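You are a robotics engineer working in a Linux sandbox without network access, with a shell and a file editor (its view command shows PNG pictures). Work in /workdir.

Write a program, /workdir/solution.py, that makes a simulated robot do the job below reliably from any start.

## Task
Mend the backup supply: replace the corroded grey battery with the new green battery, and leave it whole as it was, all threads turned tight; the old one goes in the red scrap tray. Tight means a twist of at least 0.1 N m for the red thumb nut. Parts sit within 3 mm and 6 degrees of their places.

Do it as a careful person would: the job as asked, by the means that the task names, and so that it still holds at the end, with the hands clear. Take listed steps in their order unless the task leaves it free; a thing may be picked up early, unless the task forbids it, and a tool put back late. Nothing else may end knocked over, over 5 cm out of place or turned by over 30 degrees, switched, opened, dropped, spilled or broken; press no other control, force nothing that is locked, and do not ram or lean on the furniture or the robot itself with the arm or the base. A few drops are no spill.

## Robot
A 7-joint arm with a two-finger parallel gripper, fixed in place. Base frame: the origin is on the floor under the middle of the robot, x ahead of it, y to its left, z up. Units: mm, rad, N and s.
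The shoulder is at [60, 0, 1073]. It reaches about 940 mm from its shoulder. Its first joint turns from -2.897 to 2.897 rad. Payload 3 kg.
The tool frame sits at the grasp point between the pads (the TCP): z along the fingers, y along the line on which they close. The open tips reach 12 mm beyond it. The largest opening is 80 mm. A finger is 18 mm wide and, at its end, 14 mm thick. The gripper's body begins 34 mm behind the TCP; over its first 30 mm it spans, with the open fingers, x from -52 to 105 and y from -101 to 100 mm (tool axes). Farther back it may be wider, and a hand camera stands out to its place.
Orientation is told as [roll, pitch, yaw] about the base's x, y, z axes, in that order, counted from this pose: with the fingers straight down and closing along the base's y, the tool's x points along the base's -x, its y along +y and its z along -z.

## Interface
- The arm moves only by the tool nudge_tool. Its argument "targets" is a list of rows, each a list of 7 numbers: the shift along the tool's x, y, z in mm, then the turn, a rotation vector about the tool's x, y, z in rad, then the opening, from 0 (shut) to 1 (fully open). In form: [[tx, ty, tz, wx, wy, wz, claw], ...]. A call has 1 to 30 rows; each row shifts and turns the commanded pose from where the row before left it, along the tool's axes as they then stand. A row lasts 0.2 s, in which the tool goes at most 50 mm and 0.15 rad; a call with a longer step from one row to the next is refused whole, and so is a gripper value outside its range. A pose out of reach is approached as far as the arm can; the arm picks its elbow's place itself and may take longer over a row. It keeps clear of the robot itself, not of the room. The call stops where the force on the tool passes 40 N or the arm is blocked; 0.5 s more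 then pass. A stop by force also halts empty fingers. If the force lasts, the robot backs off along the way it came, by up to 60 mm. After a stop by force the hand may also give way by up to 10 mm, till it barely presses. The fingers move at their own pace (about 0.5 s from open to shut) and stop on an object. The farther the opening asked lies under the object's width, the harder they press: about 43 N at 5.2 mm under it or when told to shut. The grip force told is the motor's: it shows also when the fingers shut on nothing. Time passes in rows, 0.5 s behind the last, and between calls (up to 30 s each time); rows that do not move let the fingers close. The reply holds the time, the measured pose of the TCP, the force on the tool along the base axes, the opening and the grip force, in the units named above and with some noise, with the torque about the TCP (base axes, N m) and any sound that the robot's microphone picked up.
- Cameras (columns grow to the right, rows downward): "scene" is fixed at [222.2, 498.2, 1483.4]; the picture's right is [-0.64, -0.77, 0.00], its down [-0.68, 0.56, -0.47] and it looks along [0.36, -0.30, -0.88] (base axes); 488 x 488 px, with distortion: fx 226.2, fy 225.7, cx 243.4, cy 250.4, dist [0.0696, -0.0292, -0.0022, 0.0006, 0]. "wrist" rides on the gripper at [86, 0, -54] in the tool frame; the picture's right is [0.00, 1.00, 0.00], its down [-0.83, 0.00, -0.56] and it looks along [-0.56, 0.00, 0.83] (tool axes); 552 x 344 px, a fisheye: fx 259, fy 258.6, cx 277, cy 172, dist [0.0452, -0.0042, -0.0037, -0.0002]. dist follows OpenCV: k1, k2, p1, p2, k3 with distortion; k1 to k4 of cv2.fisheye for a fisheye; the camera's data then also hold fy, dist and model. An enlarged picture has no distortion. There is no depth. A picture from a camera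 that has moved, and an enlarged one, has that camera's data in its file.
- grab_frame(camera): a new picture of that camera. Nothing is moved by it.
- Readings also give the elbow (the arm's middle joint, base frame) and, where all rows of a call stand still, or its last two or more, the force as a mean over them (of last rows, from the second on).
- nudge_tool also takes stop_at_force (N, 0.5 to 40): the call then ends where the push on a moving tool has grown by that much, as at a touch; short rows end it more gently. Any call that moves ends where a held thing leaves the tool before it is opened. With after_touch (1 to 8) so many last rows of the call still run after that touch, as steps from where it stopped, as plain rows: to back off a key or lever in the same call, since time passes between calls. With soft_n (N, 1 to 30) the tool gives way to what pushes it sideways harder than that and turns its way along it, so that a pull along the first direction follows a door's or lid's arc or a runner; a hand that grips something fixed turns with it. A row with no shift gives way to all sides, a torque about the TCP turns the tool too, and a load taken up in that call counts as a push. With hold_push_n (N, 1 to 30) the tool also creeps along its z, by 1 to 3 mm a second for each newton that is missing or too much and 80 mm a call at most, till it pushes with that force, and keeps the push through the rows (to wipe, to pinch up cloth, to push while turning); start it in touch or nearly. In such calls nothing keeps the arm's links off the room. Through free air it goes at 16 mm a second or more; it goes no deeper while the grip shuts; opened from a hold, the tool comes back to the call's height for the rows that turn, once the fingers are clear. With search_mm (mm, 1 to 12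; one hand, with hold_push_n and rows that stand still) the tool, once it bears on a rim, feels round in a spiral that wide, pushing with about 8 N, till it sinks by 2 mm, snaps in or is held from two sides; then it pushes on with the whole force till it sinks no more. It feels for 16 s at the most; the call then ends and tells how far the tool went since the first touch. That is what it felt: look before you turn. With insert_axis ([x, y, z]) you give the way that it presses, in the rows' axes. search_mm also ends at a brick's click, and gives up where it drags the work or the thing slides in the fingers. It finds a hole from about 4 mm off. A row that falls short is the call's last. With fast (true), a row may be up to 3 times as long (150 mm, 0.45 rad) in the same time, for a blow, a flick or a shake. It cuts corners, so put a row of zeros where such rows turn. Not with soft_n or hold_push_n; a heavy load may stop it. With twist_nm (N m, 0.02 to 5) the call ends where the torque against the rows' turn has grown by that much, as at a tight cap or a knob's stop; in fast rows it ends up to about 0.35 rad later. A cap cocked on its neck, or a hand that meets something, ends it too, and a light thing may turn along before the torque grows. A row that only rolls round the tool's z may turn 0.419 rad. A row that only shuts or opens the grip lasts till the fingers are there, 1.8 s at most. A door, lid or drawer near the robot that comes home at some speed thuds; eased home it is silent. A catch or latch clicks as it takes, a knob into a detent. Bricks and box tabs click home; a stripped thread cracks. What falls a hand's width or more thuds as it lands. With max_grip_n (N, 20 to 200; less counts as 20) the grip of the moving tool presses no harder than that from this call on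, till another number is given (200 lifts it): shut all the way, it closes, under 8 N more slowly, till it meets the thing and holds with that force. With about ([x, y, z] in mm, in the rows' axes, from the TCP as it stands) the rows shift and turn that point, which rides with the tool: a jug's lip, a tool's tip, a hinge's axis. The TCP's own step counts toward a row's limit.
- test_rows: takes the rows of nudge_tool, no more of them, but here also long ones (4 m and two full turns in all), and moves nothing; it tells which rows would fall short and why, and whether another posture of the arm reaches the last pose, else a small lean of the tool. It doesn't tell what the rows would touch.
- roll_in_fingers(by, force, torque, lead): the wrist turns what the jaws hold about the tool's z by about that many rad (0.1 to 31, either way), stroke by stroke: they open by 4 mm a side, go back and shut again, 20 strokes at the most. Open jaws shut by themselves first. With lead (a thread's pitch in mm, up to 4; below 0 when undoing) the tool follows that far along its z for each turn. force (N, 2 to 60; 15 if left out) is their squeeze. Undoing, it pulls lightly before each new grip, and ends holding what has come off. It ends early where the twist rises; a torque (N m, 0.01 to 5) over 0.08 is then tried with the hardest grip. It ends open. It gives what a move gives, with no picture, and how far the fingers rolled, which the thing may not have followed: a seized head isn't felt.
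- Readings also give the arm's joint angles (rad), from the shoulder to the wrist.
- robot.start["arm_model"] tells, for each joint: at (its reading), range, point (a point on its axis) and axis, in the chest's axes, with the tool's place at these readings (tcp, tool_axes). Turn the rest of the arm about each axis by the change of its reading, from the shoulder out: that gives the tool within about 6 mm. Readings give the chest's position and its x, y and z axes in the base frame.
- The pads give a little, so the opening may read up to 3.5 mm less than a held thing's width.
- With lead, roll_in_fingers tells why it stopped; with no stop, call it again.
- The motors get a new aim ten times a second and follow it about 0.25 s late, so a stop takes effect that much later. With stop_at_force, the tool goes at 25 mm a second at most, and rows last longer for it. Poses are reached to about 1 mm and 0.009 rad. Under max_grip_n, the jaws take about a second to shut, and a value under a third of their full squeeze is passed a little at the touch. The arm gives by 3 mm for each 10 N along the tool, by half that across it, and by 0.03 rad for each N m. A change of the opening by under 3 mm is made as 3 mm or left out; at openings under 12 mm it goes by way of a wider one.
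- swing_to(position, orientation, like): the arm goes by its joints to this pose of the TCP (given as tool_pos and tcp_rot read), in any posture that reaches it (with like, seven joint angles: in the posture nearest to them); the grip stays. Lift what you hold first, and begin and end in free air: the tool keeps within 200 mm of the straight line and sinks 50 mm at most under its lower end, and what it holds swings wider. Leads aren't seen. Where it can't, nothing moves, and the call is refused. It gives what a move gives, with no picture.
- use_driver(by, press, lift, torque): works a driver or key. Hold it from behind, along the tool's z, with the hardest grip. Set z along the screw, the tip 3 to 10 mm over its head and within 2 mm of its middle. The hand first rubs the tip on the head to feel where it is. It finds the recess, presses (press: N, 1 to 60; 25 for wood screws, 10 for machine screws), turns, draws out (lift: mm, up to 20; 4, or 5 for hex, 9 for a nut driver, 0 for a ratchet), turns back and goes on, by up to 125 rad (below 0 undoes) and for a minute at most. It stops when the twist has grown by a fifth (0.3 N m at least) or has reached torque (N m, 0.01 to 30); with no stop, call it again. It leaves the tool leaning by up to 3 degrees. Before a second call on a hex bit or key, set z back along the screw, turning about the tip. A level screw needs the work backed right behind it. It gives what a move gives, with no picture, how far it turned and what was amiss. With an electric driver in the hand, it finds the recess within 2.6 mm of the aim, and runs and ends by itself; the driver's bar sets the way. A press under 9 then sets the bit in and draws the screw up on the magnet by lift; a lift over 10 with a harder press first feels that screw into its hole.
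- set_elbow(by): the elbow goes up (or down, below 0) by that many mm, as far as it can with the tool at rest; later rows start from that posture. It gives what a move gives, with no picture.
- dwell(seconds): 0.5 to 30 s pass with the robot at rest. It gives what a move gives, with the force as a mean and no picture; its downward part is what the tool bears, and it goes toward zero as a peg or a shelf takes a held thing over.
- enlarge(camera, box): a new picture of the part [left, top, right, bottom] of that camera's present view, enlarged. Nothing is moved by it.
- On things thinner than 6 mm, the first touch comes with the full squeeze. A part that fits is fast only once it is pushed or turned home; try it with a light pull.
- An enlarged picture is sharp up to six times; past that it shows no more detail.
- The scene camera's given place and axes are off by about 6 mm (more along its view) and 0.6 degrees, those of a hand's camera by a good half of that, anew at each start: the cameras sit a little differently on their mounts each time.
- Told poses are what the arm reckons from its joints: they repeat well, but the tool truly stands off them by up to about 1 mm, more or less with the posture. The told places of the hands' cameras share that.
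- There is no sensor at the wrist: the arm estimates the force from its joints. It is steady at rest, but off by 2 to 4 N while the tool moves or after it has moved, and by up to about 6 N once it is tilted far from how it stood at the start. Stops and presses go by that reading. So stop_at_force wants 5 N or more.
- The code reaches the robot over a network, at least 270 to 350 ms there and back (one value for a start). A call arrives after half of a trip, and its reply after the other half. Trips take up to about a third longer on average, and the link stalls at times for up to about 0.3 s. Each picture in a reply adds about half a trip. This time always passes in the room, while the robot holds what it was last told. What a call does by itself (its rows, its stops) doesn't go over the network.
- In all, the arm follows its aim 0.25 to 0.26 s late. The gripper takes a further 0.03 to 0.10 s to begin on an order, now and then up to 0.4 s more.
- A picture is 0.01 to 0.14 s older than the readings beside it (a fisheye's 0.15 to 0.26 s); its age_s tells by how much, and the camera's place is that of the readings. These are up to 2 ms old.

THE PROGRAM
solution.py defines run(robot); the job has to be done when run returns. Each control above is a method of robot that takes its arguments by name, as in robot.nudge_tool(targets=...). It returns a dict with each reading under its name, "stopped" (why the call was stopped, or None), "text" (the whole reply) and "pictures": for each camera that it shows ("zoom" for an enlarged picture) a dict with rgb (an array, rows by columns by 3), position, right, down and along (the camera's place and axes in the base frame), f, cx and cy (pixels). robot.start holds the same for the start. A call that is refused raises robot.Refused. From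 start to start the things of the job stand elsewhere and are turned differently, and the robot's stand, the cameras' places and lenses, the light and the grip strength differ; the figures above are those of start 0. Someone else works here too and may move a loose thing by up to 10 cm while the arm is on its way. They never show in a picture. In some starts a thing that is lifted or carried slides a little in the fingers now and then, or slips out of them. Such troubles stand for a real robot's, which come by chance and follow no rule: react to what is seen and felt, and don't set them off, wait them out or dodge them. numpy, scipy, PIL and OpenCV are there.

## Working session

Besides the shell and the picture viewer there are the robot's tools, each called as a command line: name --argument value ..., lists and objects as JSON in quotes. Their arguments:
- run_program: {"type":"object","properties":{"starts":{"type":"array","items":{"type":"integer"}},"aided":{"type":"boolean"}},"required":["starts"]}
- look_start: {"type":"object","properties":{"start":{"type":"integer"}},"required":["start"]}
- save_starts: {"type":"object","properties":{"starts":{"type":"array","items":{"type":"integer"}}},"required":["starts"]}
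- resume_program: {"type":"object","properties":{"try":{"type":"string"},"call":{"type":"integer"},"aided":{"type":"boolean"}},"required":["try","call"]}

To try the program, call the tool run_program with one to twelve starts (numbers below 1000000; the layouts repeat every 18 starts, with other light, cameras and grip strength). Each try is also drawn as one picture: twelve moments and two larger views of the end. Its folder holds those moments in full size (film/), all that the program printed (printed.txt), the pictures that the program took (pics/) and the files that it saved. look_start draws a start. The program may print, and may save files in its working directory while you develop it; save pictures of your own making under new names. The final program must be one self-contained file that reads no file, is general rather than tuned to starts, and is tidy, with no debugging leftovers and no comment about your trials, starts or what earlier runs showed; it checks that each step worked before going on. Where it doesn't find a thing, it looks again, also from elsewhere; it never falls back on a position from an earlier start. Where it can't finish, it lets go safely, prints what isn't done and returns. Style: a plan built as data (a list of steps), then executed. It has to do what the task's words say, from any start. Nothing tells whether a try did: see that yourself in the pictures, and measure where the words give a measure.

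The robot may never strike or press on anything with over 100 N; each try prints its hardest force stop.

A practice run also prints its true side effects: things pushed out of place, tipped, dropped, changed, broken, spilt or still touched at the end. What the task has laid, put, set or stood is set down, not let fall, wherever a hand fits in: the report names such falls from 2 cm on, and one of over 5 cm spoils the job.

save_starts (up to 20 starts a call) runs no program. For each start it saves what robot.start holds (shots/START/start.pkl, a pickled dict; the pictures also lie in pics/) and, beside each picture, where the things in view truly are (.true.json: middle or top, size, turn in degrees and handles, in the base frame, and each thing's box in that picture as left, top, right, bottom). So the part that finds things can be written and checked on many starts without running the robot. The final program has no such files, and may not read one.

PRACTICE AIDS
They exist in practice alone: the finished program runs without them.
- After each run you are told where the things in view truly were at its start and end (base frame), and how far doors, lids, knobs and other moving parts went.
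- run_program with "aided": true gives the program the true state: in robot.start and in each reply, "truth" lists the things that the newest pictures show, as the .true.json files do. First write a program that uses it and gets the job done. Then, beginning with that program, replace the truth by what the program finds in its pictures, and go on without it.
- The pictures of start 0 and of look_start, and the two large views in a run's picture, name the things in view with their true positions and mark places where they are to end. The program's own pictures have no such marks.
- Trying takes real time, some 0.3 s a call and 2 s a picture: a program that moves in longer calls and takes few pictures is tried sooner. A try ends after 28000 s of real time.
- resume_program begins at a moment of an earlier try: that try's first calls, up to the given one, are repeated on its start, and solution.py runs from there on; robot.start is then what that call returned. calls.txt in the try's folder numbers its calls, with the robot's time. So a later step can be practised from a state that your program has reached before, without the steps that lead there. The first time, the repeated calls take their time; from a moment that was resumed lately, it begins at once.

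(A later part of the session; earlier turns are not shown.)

```bash
cd /workdir && cat dev/p6_job.py
```

```text
# ---------------------------------------------------------------- the job

# Heights over its seat: where a part is last measured, where it starts to creep, and over which a stop means
# that it has to feel round for the way, or is stuck.
Entry = collections.namedtuple("Entry", "look creep short stuck")
ENTRIES = {"new battery": Entry(42, 32, 3.0, 6.0), "link": Entry(25, 11, 3.5, 5.5),
           "cover": Entry(60, 14, 2.0, 5.5), "nut": Entry(20, 11, 6.5, 6.5)}
THREAD = 33.0  # rad that the nut runs freely down its stud
TIGHT = 0.25  # N m; the nut needs 0.1, and the arm's sense of twist is coarse
ATTEMPTS = 5


class Job:
    def __init__(self, robot):
        self.arm = Arm(robot)
        self.work = Workplace(self.arm)

    # Choosing

    def goals(self, name):
        """(cost, pose) options for where a part is to end: its seat, or near the middle of the tray."""
        if name != "old battery":
            return [(0.0, self.work.seat(name))]
        tray, corners, options = self.work.loose["tray"], corners_of(SHAPES[name]), []
        inward = np.clip(2 * unit((self.arm.shoulder - tray[:3, 3]) @ tray[:3, :2]), -1, 1)
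        for yaw in np.arange(24) * np.pi / 12:
            play = TRAY_INSIDE - np.abs(carry(turn(z=yaw), corners)[:, :2]).max(0) - 8
            options += [(share + max(15 - play.min(), 0) / 10, tray @ standing(*share * play * inward, yaw, 4))
                        for share in (0, 0.5, 1) if play.min() > 0]
        return options

    def best_goal(self, name, grasp, awkwardness):
        return cheapest(self.goals(name), lambda goal: awkwardness(goal, grasp))

    def usual_grasps(self, name):
        """(cost, grasp) options with which an upright part can be brought to its goal."""
        awkwardness = self.work.judge(but=name)
        return [(grasp.cost + self.best_goal(name, grasp, awkwardness)[0], grasp) for grasp in USUAL_GRASPS[name]]

    def choose_grasp(self, name):
        """A usual grasp where one can be made, else one to set the part down better with."""
        pose, awkwardness = self.work.pose(name), self.work.judge(but=name)
        usual = self.usual_grasps(name) if tilt_of(pose) < 0.6 else []
        for options in itertools.chain([usual], (other_grasps(name, pose, roll) for roll in (0, 0.14, 0.27, 0.4))):
            grasp = cheapest(options, lambda option: awkwardness(pose, option))[1]
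            if grasp is not None:
                return grasp
        raise (HemmedIn if name in self.work.loose else Trouble)(f"the fingers cannot get at the {name}")

    def present_grasp(self):
        return Grasp(inverse(self.work.in_hand), self.arm.width, 0.0)

    def suits(self, name):
        """Whether the held part can be brought to its goal as it sits in the fingers."""
        sideways, angle = PLAY[name]
        offsets = [self.work.in_hand @ grasp.tool for grasp in USUAL_GRASPS[name]]
        return (any(np.linalg.norm(off[:2, 3]) < sideways and tilt_of(off) < angle for off in offsets)
                and self.best_goal(name, self.present_grasp(), self.work.judge())[0] < np.inf)

    # Taking

    def reach_round(self, name):
        """Bring the open fingers round a part, measuring it on the way down."""
        arm, work = self.arm, self.work
        for _ in range(5):
            grasp = self.choose_grasp(name)
            work.travel(work.pose(name) @ grasp.tool @ shift(z=-70))
            arm.grip(grasp.width + SLACK + 2)
            if not work.stays(name):
                continue
            if arm.feel(work.pose(name) @ grasp.tool @ shift(z=-28)) or not work.stays(name):
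                continue
            goal = work.pose(name) @ grasp.tool
            if not arm.feel(goal, pace=3.0):
                arm.trim(goal)
            if apart(arm.pose, goal)[0] < 3:
                return grasp
        raise Trouble(f"the fingers do not get round the {name}")

    def unscrew(self):
        for force in (20, 20, 20, 60, 60, 60):
            if "come off" in self.arm.twirl(-31, force)[0]:
                return
        raise Trouble("the nut does not come off its stud")

    def pick(self, name):
        """Grip a part and lift it, slowly at first."""
        arm, work = self.arm, self.work
        grasp = self.reach_round(name)
        off = inverse(arm.pose) @ work.pose(name) @ grasp.tool
        if name == "nut" and name in work.seated:
            self.unscrew()
            off = np.eye(4)
        arm.grip(0)
        if not 0.6 < arm.width / grasp.width < 1.3:
            raise Trouble(f"the fingers missed the {name}")
        work.loose.pop(name, None)
        work.seated -= {name}
        work.held, work.in_hand = name, frame(off[:3, 3] * [1, 0, 1], rotvec_of(off) * [0, 1, 0]) @ inverse(grasp.tool)
        arm.move(raised(arm.pose, 16), pace=2.0)
        work.withdraw()
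        work.check_hold()

    def take(self, name):
        """End with the part lifted in a grasp that suits its goal, setting it down to turn it where needed."""
        for _ in range(5):
            if self.work.held != name:
                self.pick(name)
            if self.suits(name):
                return
            self.put_down()
        raise Trouble(f"the {name} cannot be taken in a way that suits")

    # Putting down

    def tool_for(self, pose):
        return pose @ inverse(self.work.in_hand)

    def land(self, pose, creep, force=6.0):
        """Lower the held part toward a pose till it bears; tells how far over that pose it stopped."""
        arm, goal = self.arm, self.tool_for(pose)
        if not arm.feel(raised(goal, creep)):
            arm.trim(raised(goal, creep), self.work.in_hand[:3, 3])
            arm.feel(raised(goal, -10), force, pace=1.5)
        self.work.check_hold()
        return arm.pose[2, 3] - goal[2, 3]

    def let_go(self, seated=False):
        self.work.note_release(seated)
        self.arm.grip(self.arm.width + SLACK)
        self.work.withdraw()

    def put_down(self):
        """Set the held part on a bare piece of bench, as near to upright as its grasp allows."""
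        work, name = self.work, self.work.held
        for _ in range(4):
            rest = best_rest(name, self.present_grasp())[1]
            if rest is None:
                break
            upright = face_up(rest) == UP
            later = self.usual_grasps(name) if upright else sorted(other_grasps(name, rest), key=lambda o: o[0])[:12]
            pose = work.parking(rest, self.present_grasp(), later)
            work.travel(self.tool_for(pose))
            work.photograph()
            roomy = work.maps()[1][cell_of(carry(pose, corners_of(SHAPES[name])))].min() > 15
            if (roomy and work.judge()(pose, self.present_grasp()) < np.inf
                    and self.land(pose, 8) < (5 if work.held_is_seen else 12)):
                self.let_go()
                work.stays(name)
                return
        raise Trouble(f"the {name} does not come down on the bench")

    def line_up(self, name):
        """Hold the part just over its seat, with both newly measured; the cover hides the supply from there."""
        arm, work, height = self.arm, self.work, ENTRIES[name].look
        for _ in range(5):
            self.take(name)
            work.travel(self.tool_for(work.seat(name) @ shift(45 if name == "cover" else 0, 0, height)))
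            if not (work.stays("supply") and self.suits(name)):
                continue
            if name == "cover":
                work.travel(self.tool_for(work.seat(name)))
            if arm.feel(self.tool_for(raised(work.seat(name), height))):
                continue
            if name == "cover" or work.stays("supply") and self.suits(name):
                return
        raise Trouble(f"the {name} cannot be lined up with its seat")

    def enter(self, name):
        """Bring a part down on its seat, feeling round for the way where it stops short."""
        self.line_up(name)
        seat, entry = self.work.seat(name), ENTRIES[name]
        if self.land(seat, entry.creep, force=5.0 if name == "nut" else 7.0) > entry.short:
            self.arm.feel_round()
            self.arm.press(2, 5)
            if self.work.pose(name)[2, 3] - seat[2, 3] > entry.stuck:
                raise Trouble(f"the {name} does not find its seat")

    def tighten(self):
        """Run the nut down with a light grip, then turn it with a hard one till the twist stops it twice running."""
        run = 0.0
        for _ in range(3):
            stop, rolled = self.arm.twirl(min(THREAD - run, 31), 20)
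            run += rolled
            if stop or run > THREAD - 1:
                break
        shallow = self.arm.pose[2, 3] - (self.work.seat("nut") @ USUAL_GRASPS["nut"][0].tool)[2, 3]
        if shallow > 3:
            self.arm.feel(raised(self.arm.pose, 1.5 - shallow), pace=1.5)
        stops = 0
        for _ in range(8):
            stop, rolled = self.arm.twirl(2 if stops else 12, 60, torque=TIGHT)
            stops = 0 if "torque asked" not in stop else stops + 1 if rolled < 0.5 else 1
            if stops > 1:
                return
        raise Trouble("the nut does not get tight")

    # The actions

    def survey(self, name):
        self.work.find(name)
        self.work.calibrate()

    def locate(self, name):
        self.work.find(name)

    def move_away(self, name):
        if self.work.held != name:
            self.pick(name)
        self.put_down()

    def set_aside(self, name):
        if not self.is_aside(name):
            self.move_away(name)

    def scrap(self, name):
        work = self.work
        for _ in range(4):
            if self.is_in_tray(name):
                return
            self.take(name)
            goal = self.best_goal(name, self.present_grasp(), work.judge())[1]
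            in_tray = inverse(work.loose["tray"]) @ goal
            work.travel(self.tool_for(goal))
            if work.stays("tray") and self.suits(name) and self.land(work.loose["tray"] @ in_tray, 8) < 5:
                return self.let_go()
        raise Trouble(f"the {name} does not come down in the tray")

    def insert(self, name):
        self.enter(name)
        self.let_go(seated=True)

    def plug_in(self, name):
        """Push the link home; if it is not heard to snap, push on it once more with shut fingers."""
        arm = self.arm
        arm.heard = ""
        self.enter(name)
        arm.press(30, 12)
        arm.press(2, 10)
        self.let_go(seated=True)
        if "snap" not in arm.heard:
            arm.grip(0)
            self.work.stays("supply")
            on_top = raised(self.work.seat(name) @ self.choose_grasp(name).tool, 14)
            arm.feel(raised(on_top, -6))
            arm.press(30, 10)
            arm.feel(raised(arm.pose, -4), force=10.0, pace=0.5)
            arm.press(2, 10)

    def screw_on(self, name):
        self.enter(name)
        self.arm.press(4, 6)
        self.work.check_hold()
        self.work.note_release(seated=True)
        self.tighten()
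        self.arm.grip(USUAL_GRASPS[name][0].width + SLACK)

    def stand_clear(self, name):
        self.work.travel(self.work.vantage(self.work.pose(name)[:3, 3]))

    # The checks

    def is_known(self, name):
        return name in self.work.loose

    def is_aside(self, name):
        work = self.work
        return name in work.loose and gap((SHAPES[name], work.pose(name)), (SHAPES["supply"], work.pose("supply"))) > 15

    def is_in_tray(self, name):
        if name not in self.work.loose:
            return False
        corners = carry(inverse(self.work.pose("tray")) @ self.work.pose(name), corners_of(SHAPES[name]))
        return bool((np.abs(corners[:, :2]) < TRAY_INSIDE + 3).all()) and tilt_of(self.work.pose(name)) < 0.1

    def is_seen_in_tray(self, name):
        self.work.find("tray")
        self.work.stays(name)
        return self.is_in_tray(name)

    def is_seated(self, name):
        """A part that is not seen in its seat counts as loose from then on; the nut may be on its thread."""
        if self.work.sits(name):
            return True
        if name != "nut":
            self.work.seated -= {name}
            self.work.loose[name] = self.work.seat(name)
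        return False

    # Mending and giving up

    def recover(self, name):
        """Get clear, and look for the part if it is not in the fingers."""
        arm, work = self.arm, self.work
        if work.held:
            arm.grip(0)
            if arm.width < 8:
                work.note_release()
        elif arm.opening == 0 and arm.width > 2:
            arm.grip(arm.width + SLACK)
        work.withdraw()
        if name in work.loose:
            work.find(name)

    def carry_out(self, step):
        """Do a step till its check holds; tells whether it did."""
        for attempt in range(ATTEMPTS):
            try:
                if attempt:
                    self.recover(step.part)
                step.action(self, step.part)
                if step.check(self, step.part):
                    return True
                print(f"Tried to {step.title}, but the check does not bear it out.")
            except MISHAPS as mishap:
                print(f"Tried to {step.title}, but {mishap}.")
                if isinstance(mishap, HemmedIn) and not all(map(self.carry_out, step.detour)):
                    break
        return False

    def give_up(self):
        """Set down what is held, wherever that can be done, and take the hand clear."""
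        arm, work = self.arm, self.work
        with contextlib.suppress(*MISHAPS):
            self.recover(None)
            if work.held:
                self.put_down()
        with contextlib.suppress(*MISHAPS):
            if work.held and arm.feel(raised(arm.pose, BENCH - arm.pose[2, 3])):
                self.let_go()
            work.withdraw()


# A step's detour is taken when its part is hemmed in.
Step = collections.namedtuple("Step", "title part action check detour", defaults=[()])
COVER_OFF = Step("lift off the cover", "cover", Job.set_aside, Job.is_aside)
COVER_ON = Step("put the cover on", "cover", Job.insert, Job.is_seated)
FREE_NUT = Step("move the nut to where there is room", "nut", Job.move_away, Job.is_aside)
PLAN = [
    Step("find the supply", "supply", Job.survey, Job.is_known),
    Step("find the new battery", "new battery", Job.locate, Job.is_known),
    Step("find the scrap tray", "tray", Job.locate, Job.is_known),
    Step("undo the thumb nut and set it aside", "nut", Job.set_aside, Job.is_aside, [COVER_OFF]),
    COVER_OFF,
    Step("pull out the link", "link", Job.set_aside, Job.is_aside),
    Step("put the old battery in the scrap tray", "old battery", Job.scrap, Job.is_seen_in_tray),
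    Step("put the new battery in", "new battery", Job.insert, Job.is_seated),
    Step("plug the link in", "link", Job.plug_in, Job.is_seated),
    COVER_ON,
    Step("turn the thumb nut on tight", "nut", Job.screw_on, Job.is_seated, [COVER_OFF, FREE_NUT, COVER_ON]),
    Step("make sure of the old battery in the tray", "old battery", Job.scrap, Job.is_seen_in_tray),
    Step("take the hand clear", "supply", Job.stand_clear, Job.is_known),
]


def run(robot):
    job = Job(robot)
    for index, step in enumerate(PLAN):
        if not job.carry_out(step):
            job.give_up()
            print("Not done: " + "; ".join(left.title for left in PLAN[index:]) + ".")
            return
    print("Done: the new battery is in, the supply is closed, and the old battery is in the scrap tray.")
```

```bash
cd /workdir && cat dev/ed.py dev/build.py dev/drops.py dev/instrument.py && cat dev/lib.py
```

```text
def sub(f,a,b,n=1):
    f='/workdir/dev/'+{'1':'p1_geometry','2':'p2_vision','3':'p3_arm','4':'p4_grasps','5':'p5_workplace','6':'p6_job'}.get(str(f),str(f))+'.py'
    s=open(f).read(); assert s.count(a)==n,(f,a,s.count(a)); open(f,'w').write(s.replace(a,b))
def between(f,a,b,new):
    f='/workdir/dev/'+{'1':'p1_geometry','2':'p2_vision','3':'p3_arm','4':'p4_grasps','5':'p5_workplace','6':'p6_job'}.get(str(f),str(f))+'.py'
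    s=open(f).read(); assert s.count(a)==1,(f,a,s.count(a)); i=s.index(a); j=s.index(b,i+1); open(f,'w').write(s[:i]+new+s[j:])
import glob, sys
s=''.join(open(f).read() for f in sorted(glob.glob('/workdir/dev/p[0-9]_*.py')))
if 'final' not in sys.argv: s+=open('/workdir/dev/instrument.py').read()
for a in sys.argv[1:]:
    if a.endswith('.py'): s+='\n'+open(a).read()
compile(s,'solution.py','exec'); open('/workdir/solution.py','w').write(s); print(len(s.splitlines()),'lines')

# ================================================================ DEV ONLY: lets go of parts on purpose, to practise recovery
_D = dict(rng=None, plan=None, count=collections.Counter(), odds={'nut': 0.8, 'link': 0.8, 'cover': 0.6, 'old battery': 0.7, 'new battery': 0.7})
_go = Arm.go
def _go_drop(self, poses):
    job = _S['job']; w = job.work
    if _D['rng'] is None: _D['rng'] = np.random.default_rng(int(abs(self.robot.start['tool_pos'][1]) * 1000 + self.robot.start['pictures']['wrist']['rgb'].sum() % 1000))
    rng = _D['rng']; key = (w.held, _S.get('title'))
    length = np.linalg.norm(poses[-1][:3, 3] - self.pose[:3, 3]); flat = np.linalg.norm(poses[-1][:2, 3] - self.pose[:2, 3])
    if not w.held or length < 50 or len(poses) < 5 or _D['count'][key] or rng.random() > _D['odds'][w.held] * (1 if flat > 70 else 0.25):
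        return _go(self, poses)
    _D['count'][key] += 1
    k = int(rng.integers(1, len(poses)))
    if k > 20: _go(self, poses[:k - 10]); poses = poses[k - 10:]; k = 10
    poses = (poses + [poses[-1]] * 3)[:k + 3]
    steps = [inverse(a) @ b for a, b in zip([self.pose] + poses, poses)]
    rows = [[*s[:3, 3], *rotvec_of(s), 0 if i < k - 1 else (self.width + 14) / 80] for i, s in enumerate(steps)]
    _log(f'>>  DROP {w.held} at {_p(poses[k] @ w.in_hand)} in supply {_p(inverse(w.loose["supply"]) @ poses[k] @ w.in_hand)}')
    self.call('nudge_tool', targets=np.array(rows).tolist())
    self.grip(0)
    raise Trouble('the part has slipped out of the fingers')
Arm.go = _go_drop


# ================================================================ DEV ONLY: logging
import pickle as _pk, time as _tm, traceback as _tb, warnings as _w
_w.simplefilter('ignore'); np.set_printoptions(suppress=True)
_L = open('log.txt', 'w'); _S = dict(n=0, pic=0, truth={}, job=None, t=0)
def _log(*a):
    _L.write(" ".join(map(str, a)) + "\n"); _L.flush()
def _p(P):
    if P is None: return 'None'
    return '[%.1f %.1f %.1f|%.1f %.1f %.1f]' % (*P[:3, 3], *np.degrees(Rotation.from_matrix(P[:3, :3]).as_euler('xyz')))
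_NAMES = {'small backup supply': 'supply', 'new green battery': 'new battery', 'battery cover': 'cover', 'red thumb nut': 'nut',
          'corroded grey battery': 'old battery', 'red scrap tray': 'tray'}
def _state():
    w = _S['job'].work
    return {k: (dict(v) if isinstance(v, dict) else v) for k, v in vars(w).items() if k not in ('arm', 'cells', 'bare', 'seen')}
_call = Arm.call
def _logged(self, control, **a):
    r = _call(self, control, **a); _S['n'] += 1; _S['t'] = r.get('t', _S['t'])
    d = {k: v for k, v in a.items() if k != 'targets'}
    if 'targets' in a: d['n'] = len(a['targets']); d['sum'] = np.round(np.sum(a['targets'], 0)[:6], 2).tolist(); d['o'] = round(a['targets'][-1][6] * 80)
    st = r.get('stopped'); st = 'TOUCH' if st and 'changed by as much' in st else st
    ex = {k: v for k, v in r.items() if k not in ('text', 'truth', 'pictures', 'chest position', 'chest axes', 'elbow', 'joint angles', 'stopped', 't', 'tool_pos', 'tcp_rot', 'ft_force', 'moment', 'width', 'finger_force') and 'allow' not in k and control != 'set_elbow' and not (k.startswith('stopped in') and st == 'TOUCH')}
    if control != 'grab_frame':
        _log(f"  #{_S['n']} t{_S['t']} {control[:5]} {d} -> {r.get('tool_pos')} {r.get('tcp_rot')} F{r.get('ft_force')} M{r.get('moment')} w{r.get('width')} j357 {np.round(r.get('joint angles', [0]*7), 2)[2::2].tolist()}", st or '', ex or '')
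    for x in r.get('truth') or []:
        nm = _NAMES.get(x['name'], 'link' if 'link' in x['name'] or 'plug' in x['name'] else None)
        if nm and r.get('pictures'): _S['truth'][nm] = dict(x, at=_S['n'])
    for cam, pic in (r.get('pictures') or {}).items():
        _S['pic'] += 1; _log(f"  #{_S['n']} picture {_S['pic']} {cam}")
        q = dict(pic); q['png'] = cv2.imencode('.png', q.pop('rgb'))[1]
        _S['last'] = dict(picture=q, cam=cam, tool=self.pose, width=self.width, before=_state(), truth=r.get('truth'), call=_S['n'])
        _dump()
    return r
def _dump():
    _S['last']['after'] = _state(); _pk.dump(_S['last'], open('v%03d.pkl' % _S['pic'], 'wb'))
Arm.call = _logged
def _err(name, P):
    x = _S['truth'].get(name)
    if not x or x['at'] != _S['n']: return ''
    c = x.get('centre', x.get('top')); e = carry(P, ball_of(SHAPES[name])[0]) - c
    return 'err %.1f %.1f %.1f yaw %.1f tilt %s' % (*e, np.degrees(wrap(heading(P) - np.radians(x['yaw']))), x.get('tilt'))
def _wrap(cls, name, after):
    f = getattr(cls, name)
    def g(self, *a, **k):
        t = _tm.process_time(); r = f(self, *a, **k); after(self, r, _tm.process_time() - t, *a, **k); return r
    setattr(cls, name, g)
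_fit = fit
def _sups(): return '/'.join('%.0f' % (100 * x) for x in _S.pop('sups', []))
_wrap(Workplace, 'match', lambda s, r, t, v, name, pose, reach, *a, **k: _log(f"      match {name} reach {reach} q {r[0]:.2f} sups {_sups()} {_p(r[1])} moved {apart(pose, r[1])[0]:.2f} {_err(name, r[1])} ({t:.1f}s)"))
_wrap(Workplace, 'spot', lambda s, r, t, v, name, *a, **k: (_dump(), t > 3 or not r) [1] and _log(f'      spot {name} {r} {_p(s.loose.get(name))} ({t:.1f}s)'))
_wrap(Job, 'choose_grasp', lambda s, r, t, name: _log(f'      grasp {name} {_p(r.tool @ DOWN)} w{r.width} posture {np.round(s.arm.posture(s.work.pose(name) @ r.tool), 2)} ({t:.1f}s)'))
_wrap(Workplace, 'measure_held', lambda s, r, t, *a: (_log(f"      held {s.held} seen {s.held_is_seen} sups {_sups()} tool in part {_p(inverse(s.in_hand) @ DOWN)} {_err(s.held, s.pose(s.held))}"), _dump()))
_wrap(Workplace, 'calibrate', lambda s, r, t: (_log('      mount', _p(s.mount), 'supply', _p(s.loose['supply']), _err('supply', s.loose['supply'])), _dump()))
def _map(s, r, t, *a):
    roof, room = s.maps(); im = np.dstack([np.clip(roof - BENCH, 0, 255), np.clip(room * 2, 0, 255), 255 * (room > 0)]).astype(np.uint8)
    im[cell_of(carry(r, corners_of(SHAPES[s.held])))] = (255, 255, 255); cv2.imwrite('map%03d.png' % _S['n'], im)
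    _log(f"      parking {s.held} {_p(r)} room {room[cell_of(r[:3, 3])]:.0f} ({t:.1f}s)")
_wrap(Workplace, 'parking', _map)
_wrap(Job, 'land', lambda s, r, t, *a, **k: _log(f"      landed {r:.2f} over"))
def _fit_log(view, solids, pose, others, sigma, *a, **k):
    r = _fit(view, solids, pose, others, sigma, *a, **k); _S.setdefault('sups', []).append(r[1])
    if sigma is IN_SEAT: _log(f"      in seat {_p(inverse(pose) @ r[0])} sup {_sups()}")
    return r
fit = _fit_log
_init = Job.__init__
def _job_init(self, robot):
    _init(self, robot); _S['job'] = self
Job.__init__ = _job_init
def _step(title, f):
    def g(job, *a):
        _S['title'] = title; _log(f"== {title} (call {_S['n']}, t {_S['t']})")
        _pk.dump(dict(_state(), bare=job.work.bare.astype(np.float16), seen=job.work.seen.astype(np.float16), opening=job.arm.opening), open('state%03d.pkl' % _S['n'], 'wb'))
        try: return f(job, *a)
        except Exception as e:
            _log('!! ', repr(e)); _log(''.join(_tb.format_exc().splitlines(True)[-8:]) if not isinstance(e, Trouble) else ''); raise
    return g
def _logged_step(st): return st._replace(action=_step(st.title, st.action), detour=[_logged_step(x) for x in st.detour])
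PLAN = [_logged_step(st) for st in PLAN]
_print = print
def print(*a): _print(*a); _log('>> ', *a)
import glob as _g
for _f in sorted(_g.glob('/workdir/dev/p[0-9]_*.py')): exec(compile(open(_f).read(), _f, 'exec'))
exec(open('/workdir/dev/tools.py').read())
def overlay(view, bodies, k=2, which=None, rot=True):
    im = cv2.resize(np.clip(view.raw,0,255).astype(np.uint8), None, fx=k, fy=k, interpolation=cv2.INTER_CUBIC)
    for i,(s,p) in enumerate(bodies):
        if which is not None and i not in which: continue
        o = Outline(view, s, p, bodies[:i]+bodies[i+1:]); px = view.project(carry(p,o.points)); o.search(p,0)
        good = o.found & (np.abs(o.misses(p))<1) if len(px) else []
        for q,g in zip(px,good):
            x,y = np.round((q+0.5)*k-0.5).astype(int); im[y,x] = (0,255,255) if g else (255,0,255); im[y,min(x+1,im.shape[1]-1)] = im[y,x]
    return np.ascontiguousarray(im[::-1,::-1]) if rot else im
def rectify(view, pose, xr, yr, k=6, tick=5):
    xs=np.arange(xr[0],xr[1],1/k); ys=np.arange(yr[1],yr[0],-1/k)
    P=np.stack([*np.meshgrid(xs,ys),np.zeros((len(ys),len(xs)))],-1)
    im=cv2.remap(view.raw, view.project(carry(pose,P)).astype(np.float32), None, cv2.INTER_CUBIC)
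    im=(255*(np.clip(im,0,255)/255)**0.75).astype(np.uint8)
    for x in range(int(np.ceil(xr[0]/tick))*tick,xr[1],tick):
        c=int(round((x-xr[0])*k)); im[::4,c]=(255,255,0)
        if x%(2*tick)==0: cv2.putText(im,str(x),(c+1,10),0,0.35,(0,255,255),1)
    for y in range(int(np.ceil(yr[0]/tick))*tick+tick,yr[1],tick):
        c=int(round((yr[1]-y)*k)); im[c,::4]=(255,255,0)
        if y%(2*tick)==0: cv2.putText(im,str(y),(1,c-1),0,0.35,(0,255,255),1)
    return im
def rec(run, k):
    d = load(glob.glob(f'/workdir/runs/{run:03d}_*')[0] + f'/v{k:03d}') if isinstance(run,int) else load(run+f'/v{k:03d}')
    d['picture']['rgb'] = cv2.imdecode(d['picture']['png'], cv2.IMREAD_COLOR); st = d['after']
    v = View(d['picture'], st['mount'] if d['cam'] == 'wrist' else None)
    bodies = {n: (assembly(st['seated']) if n == 'supply' else SHAPES[n], p) for n, p in st['loose'].items()}
    if d['cam'] == 'wrist': v.hand = [(finger_shape(round(d['width'])), d['tool'])]
    if st['held']: bodies[st['held']] = (SHAPES[st['held']], d['tool'] @ st['in_hand'])
    return v, bodies, d
```

```bash
cd /workdir && cat dev/fake.py && cat dev/sum.py dev/ev.py && ls dev
```

```text
"""Offline stand-in: kinematics, crude contacts and flat-shaded pictures. usage: fake.py start [slip:name:nth:face] [move:name:call]"""
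import sys, os, pickle, json, runpy, time, numpy as np, cv2
st=int(sys.argv[1]); D='/tmp/fake%d'%st; os.makedirs(D,exist_ok=True); os.chdir(D)
G=runpy.run_path('/workdir/solution.py'); globals().update({k:v for k,v in G.items() if not k.startswith('_') and k!='print'})
S=pickle.load(open(f'/workdir/shots/{st}/start.pkl','rb'))
T={x['name']:x for c in ('scene','wrist') for x in json.load(open(f'/workdir/shots/{st}/pics/000_{c}.true.json'))['things']}
def tp(n,back=0):
    t=T[n]; c=t.get('centre',t.get('top')); return standing(c[0],c[1],np.radians(t['yaw']))
class Fake:
    class Refused(Exception): pass
    def __init__(s):
        s.start=S; a=Arm(s); s.a=a; s.tool=a.pose; s.w=80.; s.n=0; s.held=None; s.turns=38; s.lifts={}; s.j7=S['joint angles'][6]
        s.P={'supply':tp('small backup supply'),'new battery':tp('new green battery'),'tray':tp('red scrap tray')}
        for n in ('nut','cover','link','old battery'): s.P[n]=s.P['supply']@SEATS[n]
        s.cam=inverse(s.tool)@View(S['pictures']['wrist']).told; s.ev=[a.split(':') for a in sys.argv[2:]]; s.rng=np.random.default_rng(st)
    def reply(s,**k):
        s.n+=1; e=Rotation.from_matrix((s.tool@DOWN)[:3,:3]).as_euler('xyz')
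        for v in s.ev:
            if v[0]=='move' and int(v[2])==s.n and s.held!=v[1]:
                M=shift(*s.P[v[1]][:2,3])@standing(-60,50,0.2,0)@shift(*-s.P[v[1]][:2,3]); print('MOVED',v[1])
                for n in [n for n in s.P if n==v[1] or v[1]=='supply' and s.inseat(n)]: s.P[n]=M@s.P[n]
        return dict(dict(t=s.n,tool_pos=s.tool[:3,3].round(1).tolist(),tcp_rot=e.round(3).tolist(),width=s.w,finger_force=40*(s.held is not None),stopped=None),**{'joint angles':[0]*6+[s.j7]},**k)
    def inseat(s,n,tol=3): return n in SEATS and apart(s.P[n],s.P['supply']@SEATS[n])[0]<tol
    def floor(s,n):
        q=inverse(s.P['supply']@SEATS[n])@s.P[n]; low=carry(s.P[n],corners_of(SHAPES[n]))[:,2].min()
        if np.linalg.norm(q[:2,3])<3: return q[2,3]-(5 if n=='nut' else 0)
        return low-BENCH-(4 if np.linalg.norm((s.P[n]-s.P['tray'])[:2,3])<50 else 0)
    def drop(s,face=None):
        n,s.held=s.held,None
        if face is not None: s.P[n]=resting(SHAPES[n],standing(*(s.P[n][:2,3]+s.rng.normal(0,15,2)),s.rng.uniform(-3,3))@upended(face))
        elif not s.inseat(n,8):
            if s.floor(n)>3: print('FELL',n,s.floor(n))
            s.P[n]=squared(SHAPES[n],s.P[n]); s.P[n]=raised(s.P[n],-s.floor(n))
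    def nudge_tool(s,targets,stop_at_force=None,hold_push_n=None,**k):
        assert 1<=len(targets)<=30
        for r in targets:
            assert np.linalg.norm(r[:3])<=50 and np.linalg.norm(r[3:6])<=0.15 and 0<=r[6]<=1, r
            s.tool=s.tool@frame(r[:3],r[3:6]); p=s.a.posture(s.tool); s.j7+=wrap(p[3]+s.a.roll_middle-s.j7)
            if p[0]>719.4 or not -3.648<s.j7<2.077 or p[2]<0.1: print('LIMIT',s.n,np.round(p,2),s.j7)
            if s.held:
                s.P[s.held]=s.tool@s.ih; f=s.floor(s.held)
                for v in s.ev:
                    if v[0]=='slip' and v[1]==s.held and int(v[2])==s.lifts[s.held] and f<20 and r[2]>0 and not s.inseat(s.held,60):
                        print('SLIP',s.held); s.drop(FACES[int(v[3])]); s.w=0.; return s.reply(stopped='the held thing left the tool')
                if f<-0.01 and (s.tool[:3,:3]@r[:3])[2]<0:
                    s.tool=raised(s.tool,-f); s.P[s.held]=s.tool@s.ih; return s.reply(stopped='changed by as much')
            if r[6]*80>s.w+1 and s.held: s.drop()
            if not s.held:
                s.w=r[6]*80
                if s.w==0:
                    for n in SEATS:
                        for c,ax,w,sh in PINCHES[n]:
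                            q=carry(inverse(s.tool)@s.P[n],c)
                            if np.linalg.norm(q)<sh+9 and (abs(s.tool[:3,1]@s.P[n][:3,:3]@ax)>0.9 or n=='nut') and not s.held:
                                s.held,s.w,s.ih=n,float(w),inverse(s.tool)@s.P[n]; s.lifts[n]=s.lifts.get(n,0)+1
        return s.reply(**({'heard':'snap'} if hold_push_n==30 else {}))
    def roll_in_fingers(s,by,lead,force,torque=None):
        by=np.clip(by,-18,18); go=float(np.clip(by,-s.turns-1,38-s.turns)); s.turns+=go; s.held=None; s.w=28.
        s.tool=raised(s.tool,-go/38*5); s.P['nut']=raised(s.P['nut'],-go/38*5)
        stop='it has come off its thread' if s.turns<0 else 'rose to the torque asked for' if s.turns>=38 and torque else None
        return s.reply(**{'fingers rolled':go},stopped=stop)
    def set_elbow(s,by): return s.reply()
    def grab_frame(s,camera):
        p=dict(S['pictures'][camera])
        if camera=='wrist':
            c=s.tool@s.cam; p.update(position=c[:3,3],right=c[:3,0],down=c[:3,1],along=c[:3,2])
        v=View(p); px=np.stack(np.meshgrid(np.arange(v.width),np.arange(v.height)),-1).reshape(-1,2)
        B=[(SHAPES[n],P) for n,P in s.P.items()]+[(finger_shape(round(s.w)),s.tool)]
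        d,c,u,o=cast(v.eye,v.rays(px),B); h=v.eye+v.rays(px)*d[:,None]; c[(o<0)&((np.linalg.norm(h[:,:2],axis=1)>1100)|(np.linalg.norm(h[:,:2],axis=1)<300))]=GREY
        p['rgb']=cv2.GaussianBlur((PAINT[c]*(0.62+0.38*np.clip(u,0,1))[:,None]).reshape(v.height,v.width,3),(0,0),0.6).astype(np.uint8)
        return s.reply(pictures={camera:p})
t=time.time(); f=Fake(); run(f)
print(st,'calls',f.n,'cpu %.0f'%(time.time()-t),{n:round(apart(f.P[n],f.P['supply']@SEATS[n])[0],1) for n in SEATS},f.turns,f.lifts)
import glob,sys,re
# one line per try: landings, seats, held slides, troubles, sounds
for d in sorted(glob.glob('/workdir/runs/%s_*'%sys.argv[1]),key=lambda d:int(d.split('start')[1])):
    L=open(d+'/log.txt').read()
    land=' '.join('%.1f'%float(x) for x in re.findall(r'landed (\S+)',L))
    seat=' '.join('%s/%s'%(z,s) for z,s in re.findall(r'in seat \[\S+ \S+ (\S+)\|.*sup (\S+)',L))
    tw=' '.join(r+('!' if 'torque asked' in l else '*' if 'too hard' in l else '') for l in L.splitlines() for r in re.findall(r"'fingers rolled': (-?\d+\.\d)",l))
    q=[float(x) for x in re.findall(r'reach 4.0 q (\S+)',L)[5:]]
    print(d.split('/')[-1],'land',land,'| seat',seat,'| tw',tw,'| qmin %.2f'%min(q or [9]),'elb',L.count('set_e'),'unseen',L.count('seen False'),'search',L.count('search_mm'),re.findall(r"'heard': '?([^'}]*)",L))
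    for l in L.splitlines():
        m=re.search(r'reach (4|12).0 q (0.[6-9]|1).* moved (\S+)',l)
        if l.startswith('>>') and 'Done' not in l or '  spot ' in l or 'out of reach' in l and 'set_e' not in l: print('     ',l.strip()[:200])
"""ev.py RUN START [from_call to_call] [a]: key events only; 'a' also lists the moves"""
import sys,re,glob
run,st=sys.argv[1:3]; lo,hi=(int(sys.argv[3]),int(sys.argv[4])) if len(sys.argv)>4 else (0,9999); al='a' in sys.argv[5:]
L=open(glob.glob(f'/workdir/runs/{int(run):03d}_start{st}')[0]+'/log.txt').read().splitlines(); n=0; best=None; pic=''
def flush():
    global best
    if best: print('  ',pic,best[1][:135]); best=None
for l in L:
    m=re.match(r'\s+#(\d+) ',l)
    if m: n=int(m[1])
    if not lo<=n<=hi: continue
    s=l.strip()
    if s.startswith('match'):
        q=float(re.search(r' q (\S+)',s)[1]); s=re.sub(r' sups \S+| moved \S+| \(\S+s\)|match |reach ','',s)
        if best is None or q>best[0]: best=(q,s)
        continue
    if s.startswith('spot'): 
        flush(); print('   ',s[:90]); continue
    flush()
    if 'picture' in s[:16]: pic='#%d p%s'%(n,s.split()[2]); continue
    if m:
        s=re.sub(r"\{'mean force.*| M\[[^]]*\]| j357 \[[^]]*\]|'| t\d+\.\d|, .sum.: \[[^]]*\]",'',s).replace(',','').replace('stop_at_force','saf')
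        if al or re.search('stopped|reach|heard|TOUCH|hold_push',s): print('  ',s[:170])
    elif s and not s.startswith('!!'): print(('' if s[0] in '=>' else '    ')+(pic+' ' if s.startswith('held') else '')+s[:160])
flush()
P.json
base.py
build.py
bundle.py
cal4.pkl
drops.py
ed.py
ev.py
fake.py
instrument.py
lg.sh
lib.py
lint.py
mont.py
ov.py
p1_geometry.py
p2_vision.py
p3_arm.py
p4_grasps.py
p5_workplace.py
p6_job.py
sum.py
t1.py
t2.py
t3.py
t4.py
t5.py
t6.py
t7.py
t8.py
tools.py
zm.py
```

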